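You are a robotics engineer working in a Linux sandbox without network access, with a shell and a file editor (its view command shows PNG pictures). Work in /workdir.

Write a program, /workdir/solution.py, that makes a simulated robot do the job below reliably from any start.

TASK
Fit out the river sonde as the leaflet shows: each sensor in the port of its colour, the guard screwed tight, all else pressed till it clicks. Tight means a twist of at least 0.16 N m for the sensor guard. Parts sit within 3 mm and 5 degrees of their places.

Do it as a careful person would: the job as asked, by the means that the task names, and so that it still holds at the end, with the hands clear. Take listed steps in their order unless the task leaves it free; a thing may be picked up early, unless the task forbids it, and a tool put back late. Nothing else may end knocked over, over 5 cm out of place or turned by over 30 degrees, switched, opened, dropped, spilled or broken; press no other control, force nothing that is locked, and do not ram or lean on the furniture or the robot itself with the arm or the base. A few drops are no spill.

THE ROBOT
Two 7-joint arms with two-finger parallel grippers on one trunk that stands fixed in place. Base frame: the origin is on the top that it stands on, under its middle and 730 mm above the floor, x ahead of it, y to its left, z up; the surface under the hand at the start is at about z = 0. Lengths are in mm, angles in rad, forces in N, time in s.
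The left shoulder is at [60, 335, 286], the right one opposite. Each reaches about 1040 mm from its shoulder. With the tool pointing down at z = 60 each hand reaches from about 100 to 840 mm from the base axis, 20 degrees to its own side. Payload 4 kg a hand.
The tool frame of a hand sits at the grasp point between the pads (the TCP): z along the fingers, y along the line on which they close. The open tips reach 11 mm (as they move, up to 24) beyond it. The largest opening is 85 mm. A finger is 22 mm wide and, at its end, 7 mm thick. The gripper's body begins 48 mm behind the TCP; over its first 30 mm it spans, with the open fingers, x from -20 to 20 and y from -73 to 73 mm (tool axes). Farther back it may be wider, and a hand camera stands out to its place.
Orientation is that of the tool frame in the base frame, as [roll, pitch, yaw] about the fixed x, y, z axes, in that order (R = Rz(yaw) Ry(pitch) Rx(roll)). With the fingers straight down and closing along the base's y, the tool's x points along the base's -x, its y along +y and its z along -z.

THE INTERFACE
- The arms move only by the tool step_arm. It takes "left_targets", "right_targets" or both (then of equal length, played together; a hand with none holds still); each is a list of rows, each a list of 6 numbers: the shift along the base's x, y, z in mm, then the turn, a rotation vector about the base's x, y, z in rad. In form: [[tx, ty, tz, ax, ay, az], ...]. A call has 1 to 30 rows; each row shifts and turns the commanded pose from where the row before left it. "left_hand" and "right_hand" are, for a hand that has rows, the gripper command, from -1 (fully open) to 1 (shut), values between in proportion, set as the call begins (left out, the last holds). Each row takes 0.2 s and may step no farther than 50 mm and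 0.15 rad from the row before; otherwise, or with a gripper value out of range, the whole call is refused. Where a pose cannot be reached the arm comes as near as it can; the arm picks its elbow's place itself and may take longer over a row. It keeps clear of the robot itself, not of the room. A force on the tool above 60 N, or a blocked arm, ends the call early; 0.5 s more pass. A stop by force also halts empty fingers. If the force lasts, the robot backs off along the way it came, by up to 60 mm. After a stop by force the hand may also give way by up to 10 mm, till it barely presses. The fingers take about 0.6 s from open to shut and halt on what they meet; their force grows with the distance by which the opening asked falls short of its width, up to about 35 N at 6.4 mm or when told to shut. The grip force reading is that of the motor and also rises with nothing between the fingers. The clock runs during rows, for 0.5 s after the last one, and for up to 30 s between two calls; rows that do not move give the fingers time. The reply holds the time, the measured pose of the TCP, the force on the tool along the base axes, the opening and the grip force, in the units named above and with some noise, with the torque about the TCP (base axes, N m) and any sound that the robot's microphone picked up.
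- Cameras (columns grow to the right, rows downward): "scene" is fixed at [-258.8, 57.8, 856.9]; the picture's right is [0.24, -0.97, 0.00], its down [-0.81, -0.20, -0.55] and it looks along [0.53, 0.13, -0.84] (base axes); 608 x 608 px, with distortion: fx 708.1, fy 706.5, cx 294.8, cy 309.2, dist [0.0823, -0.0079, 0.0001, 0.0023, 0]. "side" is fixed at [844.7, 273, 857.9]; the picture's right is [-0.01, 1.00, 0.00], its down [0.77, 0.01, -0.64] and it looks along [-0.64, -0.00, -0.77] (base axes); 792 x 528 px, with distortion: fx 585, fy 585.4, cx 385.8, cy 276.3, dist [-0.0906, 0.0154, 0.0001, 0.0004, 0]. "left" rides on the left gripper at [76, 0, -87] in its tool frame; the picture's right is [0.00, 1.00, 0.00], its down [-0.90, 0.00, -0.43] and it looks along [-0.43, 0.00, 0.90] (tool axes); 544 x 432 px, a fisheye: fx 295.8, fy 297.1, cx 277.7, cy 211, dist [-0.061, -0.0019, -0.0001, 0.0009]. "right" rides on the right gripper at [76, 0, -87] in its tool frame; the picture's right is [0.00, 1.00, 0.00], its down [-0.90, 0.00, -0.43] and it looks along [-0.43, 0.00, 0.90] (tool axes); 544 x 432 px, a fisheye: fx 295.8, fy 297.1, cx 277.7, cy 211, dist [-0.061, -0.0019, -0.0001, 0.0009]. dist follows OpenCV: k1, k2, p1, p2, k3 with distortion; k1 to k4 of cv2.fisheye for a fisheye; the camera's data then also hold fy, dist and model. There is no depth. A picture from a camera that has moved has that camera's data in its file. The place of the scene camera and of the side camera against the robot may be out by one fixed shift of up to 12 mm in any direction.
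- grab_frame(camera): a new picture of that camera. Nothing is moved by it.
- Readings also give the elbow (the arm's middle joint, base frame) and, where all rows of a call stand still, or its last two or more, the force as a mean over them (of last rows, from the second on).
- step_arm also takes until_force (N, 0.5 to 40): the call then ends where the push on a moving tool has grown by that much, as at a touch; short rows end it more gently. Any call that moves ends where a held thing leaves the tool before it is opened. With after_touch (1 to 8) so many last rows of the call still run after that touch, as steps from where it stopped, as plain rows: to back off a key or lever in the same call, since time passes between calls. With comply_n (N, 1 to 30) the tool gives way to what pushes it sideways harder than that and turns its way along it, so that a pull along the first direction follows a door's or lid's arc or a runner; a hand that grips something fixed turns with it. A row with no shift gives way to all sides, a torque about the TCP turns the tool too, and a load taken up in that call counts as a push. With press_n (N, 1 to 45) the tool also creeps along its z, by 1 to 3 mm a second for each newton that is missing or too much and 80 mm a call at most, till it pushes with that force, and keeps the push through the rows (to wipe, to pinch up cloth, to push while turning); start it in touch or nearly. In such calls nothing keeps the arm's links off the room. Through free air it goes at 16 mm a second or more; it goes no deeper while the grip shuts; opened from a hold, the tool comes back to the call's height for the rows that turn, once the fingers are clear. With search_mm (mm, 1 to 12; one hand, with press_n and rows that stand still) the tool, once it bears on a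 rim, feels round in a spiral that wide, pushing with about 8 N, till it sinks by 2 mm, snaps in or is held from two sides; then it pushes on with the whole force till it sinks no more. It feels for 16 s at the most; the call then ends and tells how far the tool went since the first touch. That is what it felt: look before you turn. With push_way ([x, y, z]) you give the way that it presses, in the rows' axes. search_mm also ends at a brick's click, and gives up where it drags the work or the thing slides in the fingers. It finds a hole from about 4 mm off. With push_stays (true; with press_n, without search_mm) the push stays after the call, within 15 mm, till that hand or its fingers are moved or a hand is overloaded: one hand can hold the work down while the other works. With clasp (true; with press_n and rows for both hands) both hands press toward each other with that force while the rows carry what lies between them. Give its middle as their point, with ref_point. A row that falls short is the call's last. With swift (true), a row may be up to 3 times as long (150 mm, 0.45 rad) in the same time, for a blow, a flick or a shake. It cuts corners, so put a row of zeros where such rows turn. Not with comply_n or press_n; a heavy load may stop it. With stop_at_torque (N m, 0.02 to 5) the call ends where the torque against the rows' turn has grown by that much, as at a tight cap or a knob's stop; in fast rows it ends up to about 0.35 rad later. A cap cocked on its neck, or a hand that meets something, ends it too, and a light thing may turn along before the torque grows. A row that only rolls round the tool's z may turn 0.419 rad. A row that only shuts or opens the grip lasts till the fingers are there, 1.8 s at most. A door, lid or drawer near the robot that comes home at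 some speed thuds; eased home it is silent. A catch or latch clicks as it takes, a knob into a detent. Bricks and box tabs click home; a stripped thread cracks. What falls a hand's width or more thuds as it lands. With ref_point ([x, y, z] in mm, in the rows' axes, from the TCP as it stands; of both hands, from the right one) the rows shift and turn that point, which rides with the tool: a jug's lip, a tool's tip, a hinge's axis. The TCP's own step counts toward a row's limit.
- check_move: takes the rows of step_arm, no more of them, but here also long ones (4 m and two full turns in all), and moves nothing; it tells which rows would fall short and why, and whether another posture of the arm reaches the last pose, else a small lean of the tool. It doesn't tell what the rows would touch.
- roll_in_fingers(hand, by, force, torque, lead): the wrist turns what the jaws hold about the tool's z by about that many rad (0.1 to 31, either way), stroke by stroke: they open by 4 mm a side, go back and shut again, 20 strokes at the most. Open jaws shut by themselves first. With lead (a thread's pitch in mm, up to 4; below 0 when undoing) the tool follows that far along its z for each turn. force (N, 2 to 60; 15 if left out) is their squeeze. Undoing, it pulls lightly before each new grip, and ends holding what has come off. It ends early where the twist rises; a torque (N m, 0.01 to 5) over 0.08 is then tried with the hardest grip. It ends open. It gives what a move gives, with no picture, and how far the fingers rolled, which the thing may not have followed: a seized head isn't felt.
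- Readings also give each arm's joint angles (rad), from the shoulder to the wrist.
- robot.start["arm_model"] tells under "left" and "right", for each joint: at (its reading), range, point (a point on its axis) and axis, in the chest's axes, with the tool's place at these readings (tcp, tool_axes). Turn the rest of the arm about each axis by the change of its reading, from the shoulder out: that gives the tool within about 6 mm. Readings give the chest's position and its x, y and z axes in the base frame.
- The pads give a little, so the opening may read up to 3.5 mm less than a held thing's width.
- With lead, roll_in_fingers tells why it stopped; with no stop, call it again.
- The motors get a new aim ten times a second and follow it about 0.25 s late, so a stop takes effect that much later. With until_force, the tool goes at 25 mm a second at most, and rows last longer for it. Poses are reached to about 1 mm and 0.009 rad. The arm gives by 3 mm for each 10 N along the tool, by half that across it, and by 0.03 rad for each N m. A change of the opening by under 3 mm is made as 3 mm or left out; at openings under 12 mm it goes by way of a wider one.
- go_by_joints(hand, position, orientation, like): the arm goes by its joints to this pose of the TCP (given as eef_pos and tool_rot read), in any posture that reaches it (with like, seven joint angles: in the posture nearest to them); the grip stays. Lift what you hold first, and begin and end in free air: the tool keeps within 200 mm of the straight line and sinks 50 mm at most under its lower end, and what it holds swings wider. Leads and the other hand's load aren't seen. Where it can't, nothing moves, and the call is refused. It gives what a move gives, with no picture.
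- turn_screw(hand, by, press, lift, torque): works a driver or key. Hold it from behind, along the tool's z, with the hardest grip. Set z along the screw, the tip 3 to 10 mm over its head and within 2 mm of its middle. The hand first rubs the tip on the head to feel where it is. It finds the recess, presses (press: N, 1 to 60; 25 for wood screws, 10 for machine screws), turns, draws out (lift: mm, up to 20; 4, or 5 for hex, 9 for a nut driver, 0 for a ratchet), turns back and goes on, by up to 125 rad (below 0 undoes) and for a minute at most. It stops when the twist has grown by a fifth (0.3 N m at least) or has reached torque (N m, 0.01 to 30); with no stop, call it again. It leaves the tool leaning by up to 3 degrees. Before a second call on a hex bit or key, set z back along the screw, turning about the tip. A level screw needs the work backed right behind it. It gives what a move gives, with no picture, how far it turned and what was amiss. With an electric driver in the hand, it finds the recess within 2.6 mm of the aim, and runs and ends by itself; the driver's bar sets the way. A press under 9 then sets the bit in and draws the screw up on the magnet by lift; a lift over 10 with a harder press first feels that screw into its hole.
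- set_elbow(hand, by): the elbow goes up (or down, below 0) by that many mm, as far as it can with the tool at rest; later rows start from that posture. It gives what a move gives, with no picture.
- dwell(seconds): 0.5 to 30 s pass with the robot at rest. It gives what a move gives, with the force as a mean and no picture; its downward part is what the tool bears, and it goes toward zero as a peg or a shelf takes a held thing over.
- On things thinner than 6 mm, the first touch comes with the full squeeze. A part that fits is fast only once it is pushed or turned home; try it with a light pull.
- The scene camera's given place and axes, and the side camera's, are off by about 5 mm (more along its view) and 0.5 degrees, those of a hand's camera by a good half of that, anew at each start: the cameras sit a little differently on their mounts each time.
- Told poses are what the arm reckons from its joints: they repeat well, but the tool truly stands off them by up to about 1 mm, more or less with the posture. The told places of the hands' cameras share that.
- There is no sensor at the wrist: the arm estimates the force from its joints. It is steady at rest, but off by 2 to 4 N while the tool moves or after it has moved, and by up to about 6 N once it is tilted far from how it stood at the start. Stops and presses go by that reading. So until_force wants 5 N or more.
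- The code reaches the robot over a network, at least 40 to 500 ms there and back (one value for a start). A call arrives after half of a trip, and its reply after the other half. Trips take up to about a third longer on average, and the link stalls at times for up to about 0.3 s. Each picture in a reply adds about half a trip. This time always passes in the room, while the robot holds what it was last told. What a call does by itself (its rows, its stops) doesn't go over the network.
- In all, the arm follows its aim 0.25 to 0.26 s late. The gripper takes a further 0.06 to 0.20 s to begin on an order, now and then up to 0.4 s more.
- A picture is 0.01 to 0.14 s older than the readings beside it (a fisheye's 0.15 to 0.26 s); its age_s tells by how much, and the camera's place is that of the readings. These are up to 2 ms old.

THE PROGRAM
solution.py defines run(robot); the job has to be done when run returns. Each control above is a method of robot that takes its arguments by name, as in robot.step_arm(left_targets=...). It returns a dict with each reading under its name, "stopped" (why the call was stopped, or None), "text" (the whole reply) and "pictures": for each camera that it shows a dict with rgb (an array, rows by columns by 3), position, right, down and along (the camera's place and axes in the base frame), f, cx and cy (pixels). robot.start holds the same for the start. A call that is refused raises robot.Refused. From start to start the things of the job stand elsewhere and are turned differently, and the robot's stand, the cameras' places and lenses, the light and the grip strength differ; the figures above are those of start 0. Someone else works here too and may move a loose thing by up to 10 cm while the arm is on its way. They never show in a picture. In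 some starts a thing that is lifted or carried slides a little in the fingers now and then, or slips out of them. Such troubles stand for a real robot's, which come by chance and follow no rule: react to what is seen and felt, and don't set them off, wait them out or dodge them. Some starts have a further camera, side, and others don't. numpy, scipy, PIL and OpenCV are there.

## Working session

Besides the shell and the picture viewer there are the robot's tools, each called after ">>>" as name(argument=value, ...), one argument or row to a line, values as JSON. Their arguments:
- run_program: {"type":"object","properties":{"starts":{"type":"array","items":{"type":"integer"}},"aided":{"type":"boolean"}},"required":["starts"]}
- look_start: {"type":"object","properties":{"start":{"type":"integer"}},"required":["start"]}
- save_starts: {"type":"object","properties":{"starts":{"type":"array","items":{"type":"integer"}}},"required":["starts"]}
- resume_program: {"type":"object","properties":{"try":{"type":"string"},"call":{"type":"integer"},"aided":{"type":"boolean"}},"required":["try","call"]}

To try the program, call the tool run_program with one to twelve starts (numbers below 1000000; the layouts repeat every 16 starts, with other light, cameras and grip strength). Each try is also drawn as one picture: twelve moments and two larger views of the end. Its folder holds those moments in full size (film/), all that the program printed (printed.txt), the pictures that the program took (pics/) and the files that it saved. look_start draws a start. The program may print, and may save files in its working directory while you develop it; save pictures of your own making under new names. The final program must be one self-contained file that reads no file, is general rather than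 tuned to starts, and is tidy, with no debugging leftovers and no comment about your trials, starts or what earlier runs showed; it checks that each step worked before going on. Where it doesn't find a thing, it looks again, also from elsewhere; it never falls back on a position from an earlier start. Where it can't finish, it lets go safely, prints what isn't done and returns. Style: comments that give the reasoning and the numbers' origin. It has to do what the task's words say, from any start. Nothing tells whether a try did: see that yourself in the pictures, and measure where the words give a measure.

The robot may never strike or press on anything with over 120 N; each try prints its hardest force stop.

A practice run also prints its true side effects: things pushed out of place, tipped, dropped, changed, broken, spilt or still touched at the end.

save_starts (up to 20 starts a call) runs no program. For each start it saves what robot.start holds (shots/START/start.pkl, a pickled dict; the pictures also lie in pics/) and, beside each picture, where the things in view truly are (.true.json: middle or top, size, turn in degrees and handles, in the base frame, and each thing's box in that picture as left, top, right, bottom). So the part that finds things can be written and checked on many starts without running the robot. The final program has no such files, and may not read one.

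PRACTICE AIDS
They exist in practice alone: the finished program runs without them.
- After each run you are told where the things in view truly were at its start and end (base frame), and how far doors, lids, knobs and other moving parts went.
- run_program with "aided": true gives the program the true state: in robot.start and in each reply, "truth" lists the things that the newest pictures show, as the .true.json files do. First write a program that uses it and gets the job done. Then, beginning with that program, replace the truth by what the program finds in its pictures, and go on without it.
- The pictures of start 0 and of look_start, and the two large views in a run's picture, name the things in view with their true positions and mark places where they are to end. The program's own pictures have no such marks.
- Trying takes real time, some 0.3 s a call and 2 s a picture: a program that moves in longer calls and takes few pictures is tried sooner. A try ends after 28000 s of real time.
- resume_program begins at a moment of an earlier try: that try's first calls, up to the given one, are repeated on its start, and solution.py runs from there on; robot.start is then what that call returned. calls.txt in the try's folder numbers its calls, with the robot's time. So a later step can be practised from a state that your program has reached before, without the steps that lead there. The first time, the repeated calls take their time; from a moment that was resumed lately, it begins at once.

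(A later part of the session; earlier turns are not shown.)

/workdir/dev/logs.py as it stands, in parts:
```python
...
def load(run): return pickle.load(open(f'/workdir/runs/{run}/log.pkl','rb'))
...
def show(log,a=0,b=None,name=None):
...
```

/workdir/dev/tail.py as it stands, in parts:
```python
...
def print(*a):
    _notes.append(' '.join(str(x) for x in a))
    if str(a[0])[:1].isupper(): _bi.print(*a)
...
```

>>> run_program(
  starts=[28,29,30,31,32,33,34,35,36,37,38,39],
  aided=true,
)

```text
start 28: the program ran to its end; ended at 759 s after 302 calls; force stops 0; side effects: none; picture: runs/015_start28/film.png
truly, at the start (base frame, mm): pH sensor middle [184.0, 210.0, 47.0], turned -65.0 degrees; conductivity sensor middle [150.0, 282.0, 47.0], turned -65.0 degrees; optical sensor middle [202.0, 173.0, 47.0], turned -65.0 degrees; turbidity sensor middle [167.0, 246.0, 47.0], turned -65.0 degrees; sensor wiper middle [226.0, 141.0, 58.0], turned -65.0 degrees; sensor guard middle [259.0, -184.0, 29.0], turned 59.0 degrees; steel sinker middle [134.0, -228.0, 13.0], turned 66.0 degrees; sonde leaflet middle [484.0, -107.0, 133.0], turned -98.0 degrees; seal packet middle [540.0, 440.0, 20.0], turned -86.0 degrees; sensor holder middle [184.0, 210.0, 19.0], turned -65.0 degrees
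truly, at the end (base frame, mm): pH sensor middle [209.0, -9.0, 113.0], turned -25.0 degrees; conductivity sensor middle [209.0, -31.0, 113.0], turned -166.0 degrees; optical sensor middle [231.0, -31.0, 113.0], turned -146.0 degrees; turbidity sensor middle [231.0, -9.0, 113.0], turned -100.0 degrees; sensor wiper middle [227.0, -20.0, 124.0], turned -90.0 degrees; sensor guard middle [220.0, -20.0, 129.0], turned 57.0 degrees; steel sinker middle [220.0, -20.0, 195.0], turned 56.0 degrees; sonde leaflet middle [484.0, -107.0, 133.0], turned -98.0 degrees; sensor holder middle [184.0, 209.0, 19.0], turned -65.0 degrees
Trouble: the guard is not where it was
The sonde is fitted out.

start 29: the program ran to its end; ended at 993 s after 579 calls; force stops 0; side effects: sd guard is still touched; picture: runs/015_start29/film.png
truly, at the start (base frame, mm): pH sensor middle [221.0, 171.0, 47.0], turned -110.0 degrees; conductivity sensor middle [248.0, 246.0, 47.0], turned -110.0 degrees; optical sensor middle [208.0, 133.0, 47.0], turned -110.0 degrees; turbidity sensor middle [235.0, 209.0, 47.0], turned -110.0 degrees; sensor wiper middle [202.0, 93.0, 58.0], turned -110.0 degrees; sensor guard middle [419.0, 59.0, 29.0], turned 76.0 degrees; steel sinker middle [436.0, -135.0, 13.0], turned -36.0 degrees; sonde leaflet middle [604.0, 139.0, 133.0], turned -91.0 degrees; sensor holder middle [221.0, 171.0, 19.0], turned -110.0 degrees; seal packet middle [640.0, 540.0, 20.0], turned -86.0 degrees
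truly, at the end (base frame, mm): pH sensor middle [309.0, 91.0, 113.0], turned 173.0 degrees; conductivity sensor middle [309.0, 69.0, 113.0], turned -86.0 degrees; optical sensor middle [331.0, 69.0, 113.0], turned -161.0 degrees; turbidity sensor middle [331.0, 91.0, 113.0], turned -82.0 degrees; sensor wiper middle [327.0, 80.0, 124.0], turned -91.0 degrees; sensor guard middle [313.0, 103.0, 273.0], turned -67.0 degrees; steel sinker middle [436.0, -135.0, 13.0], turned -36.0 degrees; sensor holder middle [221.0, 171.0, 19.0], turned -110.0 degrees; sonde leaflet middle [604.0, 139.0, 133.0], turned -91.0 degrees
Trouble: the guard does not go in
Trouble: the guard does not go in
Trouble: the guard does not go in
Trouble: the guard does not go in
Not done: the guard could not be fitted

start 30: the program ran to its end; ended at 543 s after 228 calls; force stops 0; side effects: none; picture: runs/015_start30/film.png
truly, at the start (base frame, mm): pH sensor middle [152.0, 170.0, 47.0], turned -75.0 degrees; conductivity sensor middle [132.0, 247.0, 47.0], turned -75.0 degrees; optical sensor middle [162.0, 131.0, 47.0], turned -75.0 degrees; turbidity sensor middle [142.0, 208.0, 47.0], turned -75.0 degrees; sensor wiper middle [180.0, 95.0, 58.0], turned -75.0 degrees; sensor guard middle [171.0, -177.0, 29.0], turned 131.0 degrees; steel sinker middle [310.0, -166.0, 13.0], turned 154.0 degrees; sonde leaflet middle [485.0, -78.0, 133.0], turned -85.0 degrees; seal packet middle [540.0, 440.0, 20.0], turned -86.0 degrees; sensor holder middle [152.0, 170.0, 19.0], turned -75.0 degrees
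truly, at the end (base frame, mm): pH sensor middle [152.0, 170.0, 47.0], turned -75.0 degrees; conductivity sensor middle [132.0, 247.0, 47.0], turned -75.0 degrees; optical sensor middle [231.0, -31.0, 113.0], turned -129.0 degrees; turbidity sensor middle [365.0, 98.0, 6.0], turned 6.0 degrees; sensor wiper middle [180.0, 95.0, 58.0], turned -75.0 degrees; sensor guard middle [171.0, -177.0, 29.0], turned 131.0 degrees; steel sinker middle [310.0, -166.0, 13.0], turned 154.0 degrees; sensor holder middle [152.0, 170.0, 19.0], turned -75.0 degrees; sonde leaflet middle [485.0, -78.0, 133.0], turned -85.0 degrees
Trouble: the right arm met something on its way
Trouble: the red sensor is nowhere to be seen
Trouble: the red sensor is nowhere to be seen
Trouble: the red sensor is nowhere to be seen
Not done: the red sensor could not be fitted

start 31: the program ran to its end; ended at 659 s after 298 calls; force stops 0; side effects: none; picture: runs/015_start31/film.png
truly, at the start (base frame, mm): pH sensor middle [337.0, 231.0, 47.0], turned -85.0 degrees; conductivity sensor middle [330.0, 311.0, 47.0], turned -85.0 degrees; optical sensor middle [341.0, 191.0, 47.0], turned -85.0 degrees; turbidity sensor middle [334.0, 271.0, 47.0], turned -85.0 degrees; sensor wiper middle [353.0, 152.0, 58.0], turned -85.0 degrees; sensor guard middle [133.0, 59.0, 29.0], turned 10.0 degrees; steel sinker middle [178.0, -205.0, 13.0], turned 77.0 degrees; sonde leaflet middle [525.0, 37.0, 133.0], turned -95.0 degrees; sensor holder middle [337.0, 231.0, 19.0], turned -85.0 degrees; seal packet middle [590.0, 490.0, 20.0], turned -86.0 degrees
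truly, at the end (base frame, mm): pH sensor middle [259.0, 41.0, 113.0], turned 175.0 degrees; conductivity sensor middle [259.0, 19.0, 113.0], turned -66.0 degrees; optical sensor middle [281.0, 19.0, 113.0], turned -130.0 degrees; turbidity sensor middle [281.0, 41.0, 113.0], turned -79.0 degrees; sensor wiper middle [277.0, 30.0, 124.0], turned -88.0 degrees; sensor guard middle [270.0, 30.0, 129.0], turned 67.0 degrees; steel sinker middle [270.0, 30.0, 195.0], turned 111.0 degrees; sonde leaflet middle [525.0, 37.0, 133.0], turned -95.0 degrees; sensor holder middle [337.0, 231.0, 19.0], turned -85.0 degrees
Trouble: the guard is not where it was
The sonde is fitted out.

start 32: the program ran to its end; ended at 681 s after 299 calls; force stops 0; side effects: none; picture: runs/015_start32/film.png
truly, at the start (base frame, mm): pH sensor middle [385.0, 262.0, 47.0], turned -141.0 degrees; conductivity sensor middle [447.0, 312.0, 47.0], turned -141.0 degrees; optical sensor middle [354.0, 236.0, 47.0], turned -141.0 degrees; turbidity sensor middle [416.0, 287.0, 47.0], turned -141.0 degrees; sensor wiper middle [328.0, 205.0, 58.0], turned -141.0 degrees; sensor guard middle [242.0, -20.0, 29.0], turned 90.0 degrees; steel sinker middle [37.0, 138.0, 13.0], turned -8.0 degrees; sonde leaflet middle [530.0, -27.0, 133.0], turned -127.0 degrees; sensor holder middle [385.0, 262.0, 19.0], turned -141.0 degrees
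truly, at the end (base frame, mm): pH sensor middle [283.0, 129.0, 113.0], turned 109.0 degrees; conductivity sensor middle [267.0, 113.0, 113.0], turned 82.0 degrees; optical sensor middle [283.0, 98.0, 113.0], turned -131.0 degrees; turbidity sensor middle [298.0, 113.0, 113.0], turned -126.0 degrees; sensor wiper middle [288.0, 108.0, 124.0], turned -135.0 degrees; sensor guard middle [283.0, 113.0, 129.0], turned 45.0 degrees; steel sinker middle [283.0, 113.0, 195.0], turned -54.0 degrees; sensor holder middle [385.0, 262.0, 19.0], turned -141.0 degrees; sonde leaflet middle [530.0, -27.0, 133.0], turned -127.0 degrees
The sonde is fitted out.

start 33: the program ran to its end; ended at 592 s after 272 calls; force stops 0; side effects: none; picture: runs/015_start33/film.png
truly, at the start (base frame, mm): pH sensor middle [310.0, 187.0, 47.0], turned -68.0 degrees; conductivity sensor middle [280.0, 262.0, 47.0], turned -68.0 degrees; optical sensor middle [325.0, 150.0, 47.0], turned -68.0 degrees; turbidity sensor middle [295.0, 224.0, 47.0], turned -68.0 degrees; sensor wiper middle [347.0, 117.0, 58.0], turned -68.0 degrees; sensor guard middle [157.0, -95.0, 29.0], turned 34.0 degrees; steel sinker middle [374.0, -169.0, 13.0], turned 127.0 degrees; sensor holder middle [310.0, 187.0, 19.0], turned -68.0 degrees; sonde leaflet middle [572.0, 60.0, 133.0], turned -91.0 degrees; seal packet middle [590.0, 490.0, 20.0], turned -86.0 degrees
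truly, at the end (base frame, mm): pH sensor middle [259.0, 41.0, 113.0], turned -25.0 degrees; conductivity sensor middle [259.0, 19.0, 113.0], turned 135.0 degrees; optical sensor middle [281.0, 19.0, 113.0], turned -130.0 degrees; turbidity sensor middle [281.0, 41.0, 113.0], turned -80.0 degrees; sensor wiper middle [277.0, 30.0, 124.0], turned -92.0 degrees; sensor guard middle [270.0, 30.0, 129.0], turned 62.0 degrees; steel sinker middle [270.0, 30.0, 195.0], turned 132.0 degrees; sensor holder middle [310.0, 187.0, 19.0], turned -68.0 degrees; sonde leaflet middle [572.0, 60.0, 133.0], turned -91.0 degrees
The sonde is fitted out.

start 34: the program ran to its end; ended at 641 s after 289 calls; force stops 0; side effects: none; picture: runs/015_start34/film.png
truly, at the start (base frame, mm): pH sensor middle [234.0, 239.0, 47.0], turned -69.0 degrees; conductivity sensor middle [205.0, 314.0, 47.0], turned -69.0 degrees; optical sensor middle [248.0, 202.0, 47.0], turned -69.0 degrees; turbidity sensor middle [219.0, 276.0, 47.0], turned -69.0 degrees; sensor wiper middle [270.0, 168.0, 58.0], turned -69.0 degrees; sensor guard middle [85.0, -130.0, 29.0], turned 178.0 degrees; steel sinker middle [283.0, -187.0, 13.0], turned 151.0 degrees; sonde leaflet middle [485.0, -50.0, 133.0], turned -87.0 degrees; seal packet middle [540.0, 490.0, 20.0], turned -86.0 degrees; sensor holder middle [234.0, 239.0, 19.0], turned -69.0 degrees
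truly, at the end (base frame, mm): pH sensor middle [209.0, 41.0, 113.0], turned -7.0 degrees; conductivity sensor middle [209.0, 19.0, 113.0], turned 134.0 degrees; optical sensor middle [231.0, 19.0, 113.0], turned -131.0 degrees; turbidity sensor middle [231.0, 41.0, 113.0], turned -81.0 degrees; sensor wiper middle [227.0, 30.0, 124.0], turned -90.0 degrees; sensor guard middle [220.0, 30.0, 129.0], turned -133.0 degrees; steel sinker middle [220.0, 30.0, 195.0], turned -138.0 degrees; sonde leaflet middle [485.0, -50.0, 133.0], turned -87.0 degrees; sensor holder middle [234.0, 239.0, 19.0], turned -69.0 degrees
The sonde is fitted out.

start 35: the program ran to its end; ended at 557 s after 226 calls; force stops 0; side effects: none; picture: runs/015_start35/film.png
truly, at the start (base frame, mm): pH sensor middle [312.0, 111.0, 47.0], turned -64.0 degrees; conductivity sensor middle [277.0, 183.0, 47.0], turned -64.0 degrees; optical sensor middle [330.0, 75.0, 47.0], turned -64.0 degrees; turbidity sensor middle [295.0, 147.0, 47.0], turned -64.0 degrees; sensor wiper middle [354.0, 43.0, 58.0], turned -64.0 degrees; sensor guard middle [294.0, -291.0, 29.0], turned -119.0 degrees; steel sinker middle [68.0, -160.0, 13.0], turned 168.0 degrees; sonde leaflet middle [498.0, -172.0, 133.0], turned -87.0 degrees; sensor holder middle [312.0, 111.0, 19.0], turned -64.0 degrees; seal packet middle [540.0, 340.0, 20.0], turned -86.0 degrees
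truly, at the end (base frame, mm): pH sensor middle [312.0, 111.0, 47.0], turned -64.0 degrees; conductivity sensor middle [277.0, 183.0, 47.0], turned -64.0 degrees; optical sensor middle [231.0, -131.0, 113.0], turned -130.0 degrees; turbidity sensor middle [295.0, 147.0, 47.0], turned -61.0 degrees; sensor wiper middle [354.0, 43.0, 58.0], turned -64.0 degrees; sensor guard middle [294.0, -291.0, 29.0], turned -119.0 degrees; steel sinker middle [68.0, -160.0, 13.0], turned 168.0 degrees; sensor holder middle [312.0, 111.0, 19.0], turned -64.0 degrees
Trouble: the red sensor slipped out of the fingers
Trouble: the red sensor is nowhere to be seen
Trouble: the red sensor is nowhere to be seen
Trouble: the red sensor is nowhere to be seen
Not done: the red sensor could not be fitted

start 36: the program ran to its end; ended at 1426 s after 299 calls; force stops 0; side effects: none; picture: runs/015_start36/film.png
truly, at the start (base frame, mm): pH sensor middle [239.0, 145.0, 47.0], turned -117.0 degrees; conductivity sensor middle [276.0, 217.0, 47.0], turned -117.0 degrees; optical sensor middle [221.0, 110.0, 47.0], turned -117.0 degrees; turbidity sensor middle [258.0, 181.0, 47.0], turned -117.0 degrees; sensor wiper middle [210.0, 71.0, 58.0], turned -117.0 degrees; sensor guard middle [220.0, -146.0, 29.0], turned 52.0 degrees; steel sinker middle [419.0, -123.0, 13.0], turned -40.0 degrees; sonde leaflet middle [583.0, 12.0, 133.0], turned -93.0 degrees; seal packet middle [640.0, 540.0, 20.0], turned -86.0 degrees; sensor holder middle [239.0, 145.0, 19.0], turned -117.0 degrees
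truly, at the end (base frame, mm): pH sensor middle [309.0, 91.0, 113.0], turned -48.0 degrees; conductivity sensor middle [309.0, 69.0, 113.0], turned -82.0 degrees; optical sensor middle [331.0, 69.0, 114.0], turned 13.0 degrees; turbidity sensor middle [331.0, 91.0, 114.0], turned -99.0 degrees; sensor wiper middle [314.0, 84.0, 125.0], turned 53.0 degrees; sensor guard middle [320.0, 80.0, 129.0], turned -94.0 degrees; steel sinker middle [419.0, -123.0, 13.0], turned -40.0 degrees; sensor holder middle [239.0, 145.0, 19.0], turned -117.0 degrees; sonde leaflet middle [583.0, 12.0, 133.0], turned -93.0 degrees
Trouble: the fingers met the wiper too soon
Trouble: the guard does not come tight on the sonde's shoulder
Trouble: the left arm finds no way there
Trouble: the guard does not come tight on the sonde's shoulder
Trouble: the guard does not come tight on the sonde's shoulder
Not done: the guard could not be fitted

start 37: the program ran to its end; ended at 601 s after 281 calls; force stops 0; side effects: none; picture: runs/015_start37/film.png
truly, at the start (base frame, mm): pH sensor middle [195.0, 330.0, 47.0], turned -98.0 degrees; conductivity sensor middle [207.0, 409.0, 47.0], turned -98.0 degrees; optical sensor middle [190.0, 291.0, 47.0], turned -98.0 degrees; turbidity sensor middle [201.0, 370.0, 47.0], turned -98.0 degrees; sensor wiper middle [192.0, 250.0, 58.0], turned -98.0 degrees; sensor guard middle [184.0, -26.0, 29.0], turned -178.0 degrees; steel sinker middle [198.0, -129.0, 13.0], turned -156.0 degrees; sonde leaflet middle [437.0, 183.0, 133.0], turned -79.0 degrees; seal packet middle [540.0, 540.0, 20.0], turned -86.0 degrees; sensor holder middle [195.0, 330.0, 19.0], turned -98.0 degrees
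truly, at the end (base frame, mm): pH sensor middle [209.0, 91.0, 113.0], turned 39.0 degrees; conductivity sensor middle [209.0, 69.0, 113.0], turned -146.0 degrees; optical sensor middle [231.0, 69.0, 113.0], turned -77.0 degrees; turbidity sensor middle [231.0, 91.0, 113.0], turned 73.0 degrees; sensor wiper middle [227.0, 80.0, 124.0], turned -89.0 degrees; sensor guard middle [220.0, 80.0, 129.0], turned -60.0 degrees; steel sinker middle [220.0, 80.0, 195.0], turned -146.0 degrees; sonde leaflet middle [437.0, 183.0, 133.0], turned -79.0 degrees; sensor holder middle [195.0, 329.0, 19.0], turned -98.0 degrees
The sonde is fitted out.

start 38: the program ran to its end; ended at 694 s after 297 calls; force stops 0; side effects: none; picture: runs/015_start38/film.png
truly, at the start (base frame, mm): pH sensor middle [489.0, 184.0, 47.0], turned -157.0 degrees; conductivity sensor middle [563.0, 215.0, 47.0], turned -157.0 degrees; optical sensor middle [452.0, 168.0, 47.0], turned -157.0 degrees; turbidity sensor middle [526.0, 199.0, 47.0], turned -157.0 degrees; sensor wiper middle [419.0, 145.0, 58.0], turned -157.0 degrees; sensor guard middle [262.0, -18.0, 29.0], turned -148.0 degrees; steel sinker middle [130.0, 156.0, 13.0], turned -123.0 degrees; sonde leaflet middle [436.0, -134.0, 133.0], turned -138.0 degrees; sensor holder middle [489.0, 184.0, 19.0], turned -157.0 degrees
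truly, at the end (base frame, mm): pH sensor middle [283.0, 129.0, 113.0], turned 109.0 degrees; conductivity sensor middle [267.0, 113.0, 113.0], turned -151.0 degrees; optical sensor middle [283.0, 98.0, 113.0], turned -131.0 degrees; turbidity sensor middle [298.0, 113.0, 113.0], turned -126.0 degrees; sensor wiper middle [288.0, 108.0, 124.0], turned -136.0 degrees; sensor guard middle [283.0, 113.0, 129.0], turned 45.0 degrees; steel sinker middle [283.0, 113.0, 195.0], turned -148.0 degrees; sonde leaflet middle [436.0, -134.0, 133.0], turned -138.0 degrees; sensor holder middle [489.0, 184.0, 19.0], turned -157.0 degrees
Trouble: the fingers missed the guard
The sonde is fitted out.

start 39: the program ran to its end; ended at 527 s after 260 calls; force stops 0; side effects: none; picture: runs/015_start39/film.png
truly, at the start (base frame, mm): pH sensor middle [400.0, 317.0, 47.0], turned -70.0 degrees; conductivity sensor middle [373.0, 392.0, 47.0], turned -70.0 degrees; optical sensor middle [414.0, 280.0, 47.0], turned -70.0 degrees; turbidity sensor middle [387.0, 355.0, 47.0], turned -70.0 degrees; sensor wiper middle [436.0, 245.0, 58.0], turned -70.0 degrees; sensor guard middle [445.0, 26.0, 29.0], turned 85.0 degrees; steel sinker middle [379.0, -150.0, 13.0], turned 121.0 degrees; sonde leaflet middle [615.0, 41.0, 133.0], turned -88.0 degrees; sensor holder middle [400.0, 317.0, 19.0], turned -70.0 degrees; seal packet middle [640.0, 540.0, 20.0], turned -86.0 degrees
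truly, at the end (base frame, mm): pH sensor middle [309.0, 91.0, 113.0], turned -26.0 degrees; conductivity sensor middle [309.0, 69.0, 113.0], turned 153.0 degrees; optical sensor middle [331.0, 69.0, 113.0], turned -72.0 degrees; turbidity sensor middle [331.0, 91.0, 113.0], turned -101.0 degrees; sensor wiper middle [327.0, 80.0, 124.0], turned -90.0 degrees; sensor guard middle [320.0, 80.0, 129.0], turned 60.0 degrees; steel sinker middle [320.0, 80.0, 195.0], turned 116.0 degrees; sonde leaflet middle [615.0, 41.0, 133.0], turned -88.0 degrees; sensor holder middle [400.0, 317.0, 19.0], turned -70.0 degrees
The sonde is fitted out.
```

```bash
cd /workdir; for n in 29 36; do echo == $n; grep -E "wiper|guard|roll|tight|Trouble|press" runs/015_start$n/notes.txt | cut -c1-150 | head -36; done; echo; grep -h touch runs/015*/notes.txt | grep -v guard | awk '{print $3,$4}' | sort | tr '\n' ';'; grep -h -E "press|False" runs/015*/notes.txt | grep -v touch | awk '{print $2,$3,$4,$5}' | sort | tr '\n' ';'
```

```text
== 29
75 press yellow 0.5 True
138 press blue 0.3 True
168 sight wiper 0.69 0.85 [193.9  97.2   7. ]
171 close wiper right 0.9 [ 0.34 -0.37  0.   -0.    0.    0.01]
183 hold wiper 0.86 [ 0.1 -0.2 -0.9] [-0.  -0.   0.7]
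191 touch wiper 2.2 [0. 0.] False
192 push wiper 1.9 False
201 press wiper 0.8 True
206 sight guard 0.6 0.74 [ 4.046e+02 -2.000e-01  2.900e+01]
209 close guard right 0.73 [-0.61 -0.13  0.   -0.    0.   -0.01]
219 hold guard 0.1 [2.  0.  6.3] [ 0.   2.2 -0. ]
223 touch guard 47.5 [0. 0.] False
226 hold guard 0.06 [2.1 0.  6.5] [ 0.   4.5 -0. ]
230 touch guard 47.7 [0. 0.] False
233 hold guard 0.13 [2.  0.  6.5] [ 0.   2.7 -0. ]
236 touch guard 44.1 [1.6 0. ] False
239 hold guard 0.13 [2.  0.  6.5] [ 0.   2.6 -0. ]
241 touch guard 49.5 [-1.6  0. ] False
244 hold guard 0.1 [2.  0.  6.6] [ 0.   2.2 -0. ]
248 touch guard 46.3 [0.  1.6] False
251 hold guard 0.1 [2.1 0.  6.4] [ 0.   3.9 -0. ]
253 touch guard 48.4 [ 0.  -1.6] False
256 hold guard 0.1 [2.1 0.  6.4] [ 0.   3.8 -0. ]
258 touch guard 43.0 [3.2 0. ] False
261 hold guard 0.07 [2.1 0.  6.3] [ 0.   4.8 -0. ]
265 touch guard 52.0 [-3.2  0. ] False
268 hold guard 0.07 [2.1 0.  6.4] [ 0.   4.7 -0. ]
272 touch guard 45.5 [1.6 1.6] False
275 hold guard 0.13 [2.1 0.  6.3] [ 0.   3.1 -0. ]
279 touch guard 50.6 [-1.6 -1.6] False
282 hold guard 0.13 [2.1 0.  6.8] [ 0.   3.1 -0. ]
286 touch guard 45.4 [ 1.6 -1.6] False
289 hold guard 0.1 [2.1 0.  6.4] [ 0.   4.7 -0. ]
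293 touch guard 50.2 [-1.6  1.6] False
296 hold guard 0.07 [2.1 0.  6.3] [ 0.   3.9 -0. ]
300 touch guard 41.3 [4.8 0. ] False
== 36
110 press red 0.6 True
145 press blue 0.8 True
178 sight wiper 0.7 0.92 [202.8  75.9   7. ]
181 close wiper right 0.85 [ 0.02 -0.5  -0.   -0.    0.    0.01]
193 hold wiper 0.87 [-0.1  0.  -3.1] [ 0.  -0.  -0.3]
197 touch wiper 0.8 [0. 0.] False
198 push wiper 0.3 False
203 Trouble: the fingers met the wiper too soon
211 press wiper 0.9 True
219 sight guard 0.78 0.77 [ 182.6 -194.4   29. ]
222 close guard left 0.74 [-0.14  0.01  0.    0.   -0.   -0.  ]
235 hold guard 1.0 [-2.   0.4  0.3] [ 0. -0.  0.]
243 touch guard -5.3 [0. 0.] False
252 roll None
253 roll None
254 roll None
255 roll None
258 tight None [-0.51, -0.94, 0.25]
260 Trouble: the guard does not come tight on the sonde's shoulder
262 Trouble: the left arm finds no way there
272 roll None
273 roll None
274 roll None
275 roll None
278 tight None [-0.62, -1.06, -0.08]
280 Trouble: the guard does not come tight on the sonde's shoulder
289 roll None
290 roll None
291 roll None
292 roll None
295 tight None [-0.07, -1.05, -0.03]
297 Trouble: the guard does not come tight on the sonde's shoulder
299 Not done: the guard could not be fitted

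blue 0.7;blue 0.8;blue 0.9;blue 1.2;blue 1.2;blue 1.3;blue 1.3;blue 1.4;blue 1.5;blue 1.7;green 0.1;green 0.8;green 0.9;green 1.1;green 1.3;green 1.4;green 1.4;green 1.5;green 1.7;green 5.2;red 0.9;red 0.9;red 1.0;red 1.2;red 1.2;red 1.3;red 1.3;red 1.5;red 1.6;red 1.7;sinker 1.1;sinker 1.3;sinker 1.6;sinker 1.7;sinker 1.9;sinker 2.0;sinker 2.0;sinker 2.2;wiper -0.5;wiper 0.8;wiper 1.3;wiper 1.4;wiper 1.5;wiper 1.5;wiper 1.6;wiper 1.8;wiper 2.0;wiper 2.2;wiper 7.7;wiper 8.0;yellow 0.2;yellow 0.7;yellow 1.1;yellow 1.1;yellow 1.4;yellow 1.4;yellow 1.5;yellow 1.5;yellow 1.5;yellow 1.6;yellow 1.6;yellow 2.3;press blue 0.3 True;press blue 0.8 True;press green 0.3 True;press red 0.0 True;press red 0.3 True;press red 0.6 True;press sinker -0.1 True;press sinker -0.1 True;press sinker -0.3 True;press sinker -0.3 True;press sinker -0.5 True;press sinker 0.1 True;press sinker 0.2 True;press sinker 0.4 True;press wiper 0.1 True;press wiper 0.3 True;press wiper 0.8 True;press wiper 0.9 True;press yellow 0.1 True;press yellow 0.5 True;push blue 1.1 False;push blue 1.1 False;push blue 1.2 False;push green 1.0 False;push green 5.1 False;push red 0.8 False;push red 1.1 False;push red 1.2 False;push sinker 1.1 False;push sinker 1.2 False;push sinker 1.6 False;push sinker 1.6 False;push sinker 1.7 False;push sinker 1.8 False;push sinker 2.0 False;push sinker 2.2 False;push wiper -0.9 False;push wiper 0.3 False;push wiper 0.9 False;push wiper 1.9 False;push yellow 0.0 False;push yellow 1.1 False;
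```

```bash
cd /workdir/dev; grep -v sight ../runs/015_start30/notes.txt | head -12;  grep -v sight ../runs/015_start35/notes.txt | head -12; python3 -c "
from logs import *
for r in ('015_start30','015_start35'):
  L=load(r);i=[int(l.split()[0]) for l in open(f'../runs/{r}/notes.txt') if 'Trouble' in l][0];show(L,i-4,i+3,'turbid');print(L[i][2]['text'][:300])" | cut -c1-350
```

```text
52 close yellow right 0.97 [-0.11  0.19 -0.    0.   -0.    0.  ]
65 hold yellow 0.84 [ 0.  -0.3 -0.2] [-0.   0.1  0. ]
72 touch yellow 1.5 [0. 0.] False
73 push yellow 0.2 True
82 close red right 0.95 [ 0.16 -0.15 -0.   -0.    0.   -0.  ]
90 Trouble: the right arm met something on its way
134 Trouble: the red sensor is nowhere to be seen
180 Trouble: the red sensor is nowhere to be seen
226 Trouble: the red sensor is nowhere to be seen
228 Not done: the red sensor could not be fitted
52 close yellow right 0.92 [ 0.23 -0.17 -0.   -0.    0.    0.  ]
59 hold yellow 0.9 [ 0.   0.1 -0.2] [ 0.   0.1 -0. ]
67 touch yellow 1.1 [0. 0.] False
68 push yellow -0.2 True
77 close red right 0.9 [ 0.22 -0.02 -0.   -0.   -0.    0.  ]
85 Trouble: the red sensor slipped out of the fingers
131 Trouble: the red sensor is nowhere to be seen
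177 Trouble: the red sensor is nowhere to be seen
224 Trouble: the red sensor is nowhere to be seen
226 Not done: the red sensor could not be fitted
86 r (8, [0.1, -0.3, -39.0]) {'until_force': 8.0} -> (173.0, [142.5, 207.8, 87.3], 'F', [0.4, 0.6, -0.6], 'w', 32.0)   [([142.0, 208.0, 47.0], -75.0, 0)]
87 r (3, [0.0, 0.0, 0.0]) {'right_hand': 1.0} -> (174.7, [142.5, 207.8, 87.6], 'F', [0.5, 0.7, -0.2], 'w', 11.5)   [([142.0, 208.0, 47.0], -75.0, 0)]
88 r (6, [0.0, 0.0, 120.0])  -> (176.5, [142.5, 207.9, 207.4], 'F', [-0.1, -0.6, -1.9], 'w', 11.5)   [([142.0, 209.0, 164.0], -77.0, 1)]
90 r (7, [88.6, -217.9, 53.3])  -> (178.7, [230.6, -10.7, 260.5], 'F', [0.3, 1.2, -0.3], 'w', 0.0) thud stopped in row 7 (right hand): the held thing left the tool; the comma [([274.0, 72.0, 16.0], -174.0, 94)]
91 r (3, [0.0, 0.0, 0.0]) {'right_hand': 0.25} -> (180.4, [230.5, -10.5, 260.2], 'F', [0.4, 1.0, -0.6], 'w', 32.0)   [([365.0, 98.0, 6.0], 6.0, 90)]
92 r (2, [-0.1, 0.2, 29.5])  -> (181.5, [230.7, -10.6, 290.2], 'F', [0.6, -0.3, -0.7], 'w', 32.0)   [([365.0, 98.0, 6.0], 6.0, 90)]
t: 178.7
left_eef_pos: [315.6, 328.9, 805.5]
left_tool_rot: [-2.489, -0.733, -0.855]
left_wrist_force: [2.4, 0.9, 1.0]
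left_ft_torque: [-0.07, 0.24, -0.01]
left_opening: 85.1
left_grasp_force: 0.1
left_joint angles: [-0.201, -0.25, 0.0, 0.607, -0.171, 1.852, 0.667]
left_elbow: [-43.0, 314.0, 692.9]

81 r (8, [0.3, 0.4, -38.8]) {'until_force': 8.0} -> (167.3, [295.2, 146.8, 87.2], 'F', [-0.6, 0.5, 2.0], 'w', 32.5)   [([295.0, 147.0, 47.0], -64.0, 0)]
82 r (2, [0.8, -0.9, 0.8])  -> (168.5, [296.1, 145.8, 88.8], 'F', [-1.0, 0.9, 2.5], 'w', 32.5)   [([295.0, 147.0, 47.0], -64.0, 0)]
83 r (2, [-0.0, 0.1, -0.5])  -> (169.6, [296.1, 145.8, 88.7], 'F', [-1.0, 0.9, 2.6], 'w', 32.5)   [([295.0, 147.0, 47.0], -64.0, 0)]
84 r (3, [0.0, 0.0, 0.0]) {'right_hand': 1.0} -> (171.4, [297.0, 146.3, 87.6], 'F', [-0.9, 0.9, 2.8], 'w', 11.6)   [([296.0, 147.0, 47.0], -64.0, 1)]
85 r (6, [0.0, 0.0, 120.0])  -> (172.8, [296.7, 145.1, 163.2], 'F', [-0.8, 1.3, 0.7], 'w', 0.0)  stopped in row 4 (right hand): the held thing left the tool; the comma [([295.0, 147.0, 47.0], -61.0, 0)]
86 r (3, [0.0, 0.0, 0.0]) {'right_hand': 0.25} -> (174.5, [296.7, 145.1, 163.0], 'F', [-1.0, 1.5, 0.7], 'w', 32.0)   [([295.0, 147.0, 47.0], -61.0, 0)]
87 r (7, [0.0, 0.0, 126.8])  -> (176.7, [296.4, 145.4, 289.9], 'F', [-1.0, 0.9, 0.9], 'w', 32.0)   [([295.0, 147.0, 47.0], -61.0, 0)]
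t: 172.8
left_eef_pos: [314.1, 329.1, 806.5]
left_tool_rot: [-2.452, -0.701, -0.907]
left_wrist_force: [-1.9, -0.1, 1.0]
left_ft_torque: [-0.32, -0.33, 0.16]
left_opening: 85.2
left_grasp_force: 0.0
left_joint angles: [-0.433, -0.25, -0.007, 0.599, -0.36, 1.878, 0.794]
left_elbow: [-37.0, 290.9, 693
```

```bash
cd /workdir/dev; grep -E "guard|roll|tight" ../runs/015_start{28,31,32,33,34,37,38,39}/notes.txt | grep -v sight | cut -c19-140 | sed 's/notes.txt//; s/stopped in row/row/; s/(.* hand): the torque grew.*one//'; python3 -c "
from logs import *
L=load('015_start36');show(L,193,214,'wiper');show(L,235,260,'guard')" | cut -c1-270
```

```text
8/:178 Trouble: the guard is not where it was
8/:201 close guard left 0.84 [ 0.43 -0.17  0.   -0.    0.   -0.  ]
8/:214 hold guard 1.0 [-1.4  0.1 -0.5] [ 0.  -0.6  0. ]
8/:221 touch guard 8.1 [0. 0.] False
8/:224 hold guard 0.99 [-1.2  0.1 -0.5] [ 0.  -0.5  0. ]
8/:232 touch guard 9.9 [0. 0.] False
8/:235 hold guard 1.0 [-1.4  0.1 -0.5] [ 0.  -0.5  0. ]
8/:239 touch guard 9.6 [1.6 0. ] False
8/:242 hold guard 1.0 [-1.3  0.1 -0.5] [ 0.  -0.5  0. ]
8/:248 touch guard 1.3 [-1.6  0. ] False
8/:258 roll None
8/:259 roll the twist at the wrist rose to the torque asked for
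8/:261 tight row 6 (left hand): the torque grew by the amount asked; the commanded pose is now the mea
8/:265 guard 0.66 [218.7 -20.7  69.3]
1/:191 Trouble: the guard is not where it was
1/:218 close guard right 0.92 [-0.53  0.    0.   -0.   -0.   -0.  ]
1/:231 hold guard 0.99 [-1.6  0.   0.9] [-0.   0.5  0. ]
1/:238 touch guard 6.3 [0. 0.] False
1/:241 hold guard 0.99 [-1.5  0.   0.9] [-0.   0.7  0. ]
1/:247 touch guard 1.3 [0. 0.] False
1/:257 roll None
1/:258 roll the twist at the wrist rose to the torque asked for
1/:260 tight row 5 (right hand): the torque grew by the amount asked; the commanded pose is now the me
1/:264 guard 0.5 [269.4  30.2  68.5]
2/:210 close guard left 0.6 [-0.19  0.14  0.   -0.    0.    0.  ]
2/:221 hold guard 0.92 [0.  1.3 1.5] [ 0.  -1.5  0. ]
2/:225 touch guard 8.1 [0. 0.] False
2/:228 hold guard 0.86 [0.2 1.3 1.4] [ 0.  -1.3  0. ]
2/:233 touch guard 7.8 [0. 0.] False
2/:236 hold guard 0.92 [0.1 1.3 1.5] [ 0.  -1.5  0. ]
2/:242 touch guard -0.0 [1.6 0. ] False
2/:251 roll None
2/:252 roll the twist at the wrist rose to the torque asked for
2/:254 tight row 9 (left hand): the torque grew by the amount asked; the commanded pose is now the mea
2/:258 guard 0.5 [283.4 113.4  69.8]
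3/:201 close guard left 0.95 [ 0.16  0.01 -0.    0.   -0.   -0.  ]
3/:214 hold guard 0.99 [-1.2  0.4  0.6] [ 0.  -0.2  0. ]
3/:220 touch guard 0.6 [0. 0.] False
3/:230 roll None
3/:231 roll the twist at the wrist rose to the torque asked for
3/:233 tight row 6 (left hand): the torque grew by the amount asked; the commanded pose is now the mea
3/:237 guard 0.66 [270.3  29.4  68.3]
4/:208 close guard left 0.87 [-0.42 -0.08  0.    0.    0.   -0.01]
4/:221 hold guard 1.0 [-1.2  0.1  0.3] [-0.   0.8  0. ]
4/:227 touch guard 10.6 [0. 0.] False
4/:230 hold guard 1.0 [-1.5  0.1  0.4] [-0.   0.7  0. ]
4/:238 touch guard 1.5 [0. 0.] False
4/:246 roll None
4/:247 roll the twist at the wrist rose to the torque asked for
4/:249 tight row 6 (left hand): the torque grew by the amount asked; the commanded pose is now the mea
4/:253 guard 0.6 [220.3  31.   69.1]
7/:211 close guard right 0.81 [ 0.09 -0.38  0.    0.   -0.    0.  ]
7/:222 hold guard 1.0 [-1.6  0.2 -0.1] [ 0.  0. -0.]
7/:225 touch guard 0.5 [0. 0.] False
7/:235 roll None
7/:236 roll the twist at the wrist rose to the torque asked for
7/:238 tight row 4 (right hand): the torque grew by the amount asked; the commanded pose is now the me
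7/:242 guard 0.58 [220.2  79.8  68.7]
8/:200 close guard left 0.71 [-1.54  0.8   0.   -0.    0.   -0.  ]
8/:208 Trouble: the fingers missed the guard
8/:230 close guard left 0.53 [-0.18 -0.22  0.    0.   -0.    0.  ]
8/:239 hold guard 1.0 [ 0.7  0.9 -0.3] [ 0.  -0.4  0. ]
8/:247 touch guard 0.5 [0. 0.] False
8/:253 roll None
8/:254 roll the twist at the wrist rose to the torque asked for
8/:256 tight row 6 (left hand): the torque grew by the amount asked; the commanded pose is now the mea
8/:260 guard 0.53 [282.6 113.   69.1]
9/:192 close guard left 0.73 [-0.3   0.12  0.   -0.    0.   -0.  ]
9/:204 hold guard 1.0 [-1.3 -0.1  0.4] [-0.   0.1  0. ]
9/:208 touch guard 1.0 [0. 0.] False
9/:216 roll None
9/:217 roll the twist at the wrist rose to the torque asked for
9/:219 tight row 5 (left hand): the torque grew by the amount asked; the commanded pose is now the mea
9/:223 guard 0.65 [320.3  79.9  68.9]
193 look right
194 r (2, [0.2, -0.8, 2.5])  -> (372.3, [321.0, 79.5, 291.7], 'F', [-0.2, 1.3, 1.1], 'w', 13.7)   [([328.0, 80.0, 231.0], -89.0, 1)]
195 r (2, [-0.3, 0.1, 0.3])  -> (373.4, [320.9, 79.5, 291.5], 'F', [-0.2, 1.3, 1.0], 'w', 13.7)   [([328.0, 79.0, 231.0], -89.0, 1)]
196 r (23, [0.0, 0.0, -89.3]) {'until_force': 7} -> (378.9, [320.6, 79.6, 202.2], 'F', [-1.7, 1.0, 3.9], 'w', 13.7)   [([328.0, 80.0, 142.0], -89.0, 1)]
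197 r (29, [0.0, 0.0, -29.0]) {'until_force': 5.5} -> (384.0, [320.3, 80.1, 186.0], 'F', [-2.1, 1.5, 2.7], 'w', 13.7)  stopped in row 22 (right hand): the force on the tool changed by as mu [([328.0, 80.0, 125.0], -89.0, 1)]
198 r (9, [0.0, 0.0, -8.8]) {'until_force': 18} -> (386.6, [321.0, 81.0, 185.5], 'F', [-2.8, -1.2, 17.9], 'w', 13.7)   [([328.0, 81.0, 125.0], -89.0, 1)]
199 r (3, [0.0, 0.0, 0.0]) {'right_hand': 0.29} -> (388.7, [321.0, 80.7, 185.9], 'F', [-2.7, 0.7, 1.2], 'w', 30.4)   [([327.0, 80.0, 125.0], -89.0, 0)]
200 r (2, [-0.7, -0.3, 70.0])  -> (390.0, [319.4, 78.8, 247.3], 'F', [-0.5, 0.6, 0.1], 'w', 30.4)   [([327.0, 80.0, 125.0], -89.0, 0)]
202 r (8, [1.0, 0.8, 29.7]) {'right_hand': 1.0} -> (392.8, [321.4, 80.2, 276.6], 'F', [1.8, -0.1, -1.1], 'w', 0.0)   [([327.0, 80.0, 125.0], -89.0, 0)]
203 r (14, [-1.0, -0.6, -69.6]) {'until_force': 8.0} -> (395.5, [320.3, 80.2, 236.1], 'F', [-1.9, 0.2, -0.6], 'w', 0.0)  stopped in row 10 (right hand): the force on the tool changed by as mu [([327.0, 80.0, 125.0], -89.0, 0)]
204 r (3, [0.0, 0.0, 0.0]) {'right_hand': 0.15} -> (397.3, [320.2, 80.2, 235.9], 'F', [-1.9, 0.2, -0.5], 'w', 36.1)   [([327.0, 80.0, 125.0], -89.0, 0)]
205 r (3, [-0.1, 0.0, 53.9])  -> (398.7, [319.9, 79.4, 290.7], 'F', [-2.4, 1.3, 0.2], 'w', 36.1)   [([327.0, 80.0, 125.0], -89.0, 0)]
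207 r (3, [0.2, -0.6, -13.0]) {'right_hand': 1.0} -> (400.5, [320.1, 79.5, 277.2], 'F', [-2.2, -0.1, 0.9], 'w', 0.0)   [([327.0, 80.0, 125.0], -89.0, 0)]
208 r (15, [0.3, 0.1, -70.2]) {'until_force': 8.0} -> (404.3, [320.3, 79.5, 206.5], 'F', [-2.3, 1.1, 2.3], 'w', 0.0)   [([327.0, 80.0, 125.0], -89.0, 0)]
209 r (2, [0.1, 0.1, 0.5])  -> (405.5, [320.1, 79.4, 208.0], 'F', [-2.3, 0.9, 0.8], 'w', 0.0)   [([327.0, 80.0, 125.0], -89.0, 0)]
210 r (2, [0.2, 0.1, -0.6])  -> (406.7, [320.3, 79.5, 206.6], 'F', [-1.3, 0.9, 0.9], 'w', 0.0)   [([327.0, 80.0, 125.0], -89.0, 0)]
211 r (30, [0.0, 0.0, -30.0]) {'until_force': 36} -> (412.9, [320.6, 80.3, 199.9], 'F', [-0.8, 0.9, 2.9], 'w', 0.0) snap stopped in row 28 (right hand): the force on the tool changed by as mu [([327.0, 80.0, 124.0], -89.0, 0)]
212 r (2, [0.0, 0.0, 60.0])  -> (414.1, [320.3, 79.5, 259.5], 'F', [-1.4, 0.4, 1.6], 'w', 0.0)   [([327.0, 80.0, 124.0], -89.0, 0)]
235 look left
236 l (2, [1.3, 0.9, -1.1])  -> (458.5, [318.2, 77.8, 273.5], 'F', [0.7, -0.2, 3.3], 'w', 55.1)   [([321.0, 81.0, 265.0], -135.0, 180)]
237 l (2, [-0.1, 0.1, 0.3])  -> (459.7, [318.2, 78.0, 274.6], 'F', [0.5, 0.0, 3.3], 'w', 55.1)   [([321.0, 81.0, 266.0], -135.0, 180)]
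238 l (2, [-0.1, -0.0, -0.2])  -> (460.9, [318.1, 77.9, 274.5], 'F', [0.4, 0.0, 3.4], 'w', 55.1)   [([321.0, 81.0, 266.0], -135.0, 180)]
239 l (29, [0.0, 0.0, -115.5]) {'until_force': 7} -> (467.4, [318.5, 78.0, 158.0], 'F', [-0.2, 0.6, 3.5], 'w', 55.1)   [([322.0, 81.0, 149.0], -135.0, 180)]
240 l (2, [-0.4, -0.1, 1.0])  -> (468.6, [318.6, 78.1, 158.4], 'F', [-0.5, 0.2, 2.8], 'w', 55.1)   [([322.0, 81.0, 150.0], -135.0, 180)]
241 l (2, [-0.3, -0.1, 0.4])  -> (469.8, [318.0, 77.3, 159.5], 'F', [0.1, 0.8, 2.3], 'w', 55.1)   [([321.0, 80.0, 151.0], -135.0, 180)]
242 l (2, [0.0, 0.3, -0.2])  -> (470.9, [317.7, 77.5, 158.8], 'F', [-0.1, -0.4, 2.5], 'w', 55.1)   [([321.0, 81.0, 150.0], -134.0, 180)]
243 l (28, [0.0, 0.0, -27.8]) {'until_force': 5.5} -> (476.9, [317.5, 77.4, 137.7], 'F', [0.0, 1.4, 2.4], 'w', 55.1)  stopped in row 26 (left hand): the force on the tool changed by as muc [([321.0, 81.0, 129.0], -134.0, 180)]
244 l (3, [0.0, 0.0, 0.0]) {'left_hand': -1.0} -> (478.6, [318.2, 78.2, 137.5], 'F', [0.0, 1.2, 1.9], 'w', 84.7)   [([321.0, 81.0, 129.0], -135.0, 180)]
245 l (2, [-47.7, -48.0, 17.8])  -> (479.8, [269.7, 30.1, 156.1], 'F', [-1.2, 1.1, 1.2], 'w', 84.7)   [([321.0, 81.0, 129.0], -135.0, 180)]
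247 l (28, [49.9, 50.2, 109.5]) {'left_hand': -1.0} -> (486.6, [320.8, 81.0, 264.6], 'F', [-0.9, -0.4, 1.2], 'w', 84.7)   [([321.0, 81.0, 129.0], -135.0, 180)]
248 l (14, [-1.1, -1.4, -69.6]) {'until_force': 8.0} -> (490.2, [318.8, 79.8, 194.8], 'F', [-1.2, -0.6, 1.8], 'w', 84.7)   [([321.0, 81.0, 129.0], -135.0, 180)]
249 l (2, [0.9, -0.2, 0.2])  -> (491.4, [319.4, 78.7, 194.8], 'F', [-1.4, -0.9, 1.9], 'w', 84.7)   [([321.0, 81.0, 129.0], -135.0, 180)]
250 l (2, [0.2, 0.5, 0.1])  -> (492.7, [320.1, 80.2, 194.5], 'F', [-1.7, 0.5, 2.1], 'w', 84.7)   [([321.0, 81.0, 129.0], -135.0, 180)]
251 l (2, [-0.2, -0.2, 0.2])  -> (493.9, [319.4, 79.0, 194.7], 'F', [-1.1, 0.0, 1.8], 'w', 84.7)   [([321.0, 81.0, 129.0], -135.0, 180)]
252 l roll_in_fingers {'by': 31, 'torque': 0.25, 'lead': 2.0} -> (558.2, [320.3, 79.6, 195.1], 'F', [-0.1, 1.2, 0.9], 'w', 71.8)   [([321.0, 80.0, 129.0], -4.0, 180)]
253 l roll_in_fingers {'by': 31, 'torque': 0.25, 'lead': 2.0} -> (629.1, [320.5, 80.0, 195.4], 'F', [-0.4, 0.8, 1.4], 'w', 71.8)   [([321.0, 80.0, 129.0], 176.0, 180)]
254 l roll_in_fingers {'by': 31, 'torque': 0.25, 'lead': 2.0} -> (700.6, [321.6, 81.0, 198.5], 'F', [-1.3, 1.0, 0.8], 'w', 71.8)   [([320.0, 80.0, 129.0], -4.0, 180)]
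255 l roll_in_fingers {'by': 31, 'torque': 0.25, 'lead': 2.0} -> (772.6, [322.1, 80.8, 200.5], 'F', [-1.9, -0.3, 0.6], 'w', 71.8)   [([320.0, 80.0, 129.0], 176.0, 180)]
256 l (3, [0.0, 0.0, 0.0]) {'left_hand': 1.0} -> (774.9, [322.0, 80.8, 200.6], 'F', [-2.1, -0.2, 1.2], 'w', 58.1)   [([321.0, 80.0, 129.0], 176.0, 179)]
257 l (30, [0.0, 0.0, 0.0]) {'stop_at_torque': 0.5} -> (781.7, [314.0, 81.0, 201.1], 'F', [11.0, -2.4, 8.5], 'w', 58.1)   [([317.0, 80.0, 130.0], 152.0, 177)]
258 l (30, [0.0, 0.0, 0.0]) {'stop_at_torque': 0.5} -> (788.4, [278.5, 82.9, 199.6], 'F', [22.4, -5.7, 18.6], 'w', 59.3) pop, pop, pop, pop  [([301.0, 84.0, 135.0], 130.0, 162)]
259 l (3, [0.0, 0.0, 0.0]) {'left_hand': -1.0} -> (790.3, [269.9, 84.9, 190.9], 'F', [-0.5, -0.8, 1.8], 'w', 85.1) snap  [([316.0, 90.0, 133.0], 101.0, 170)]
```

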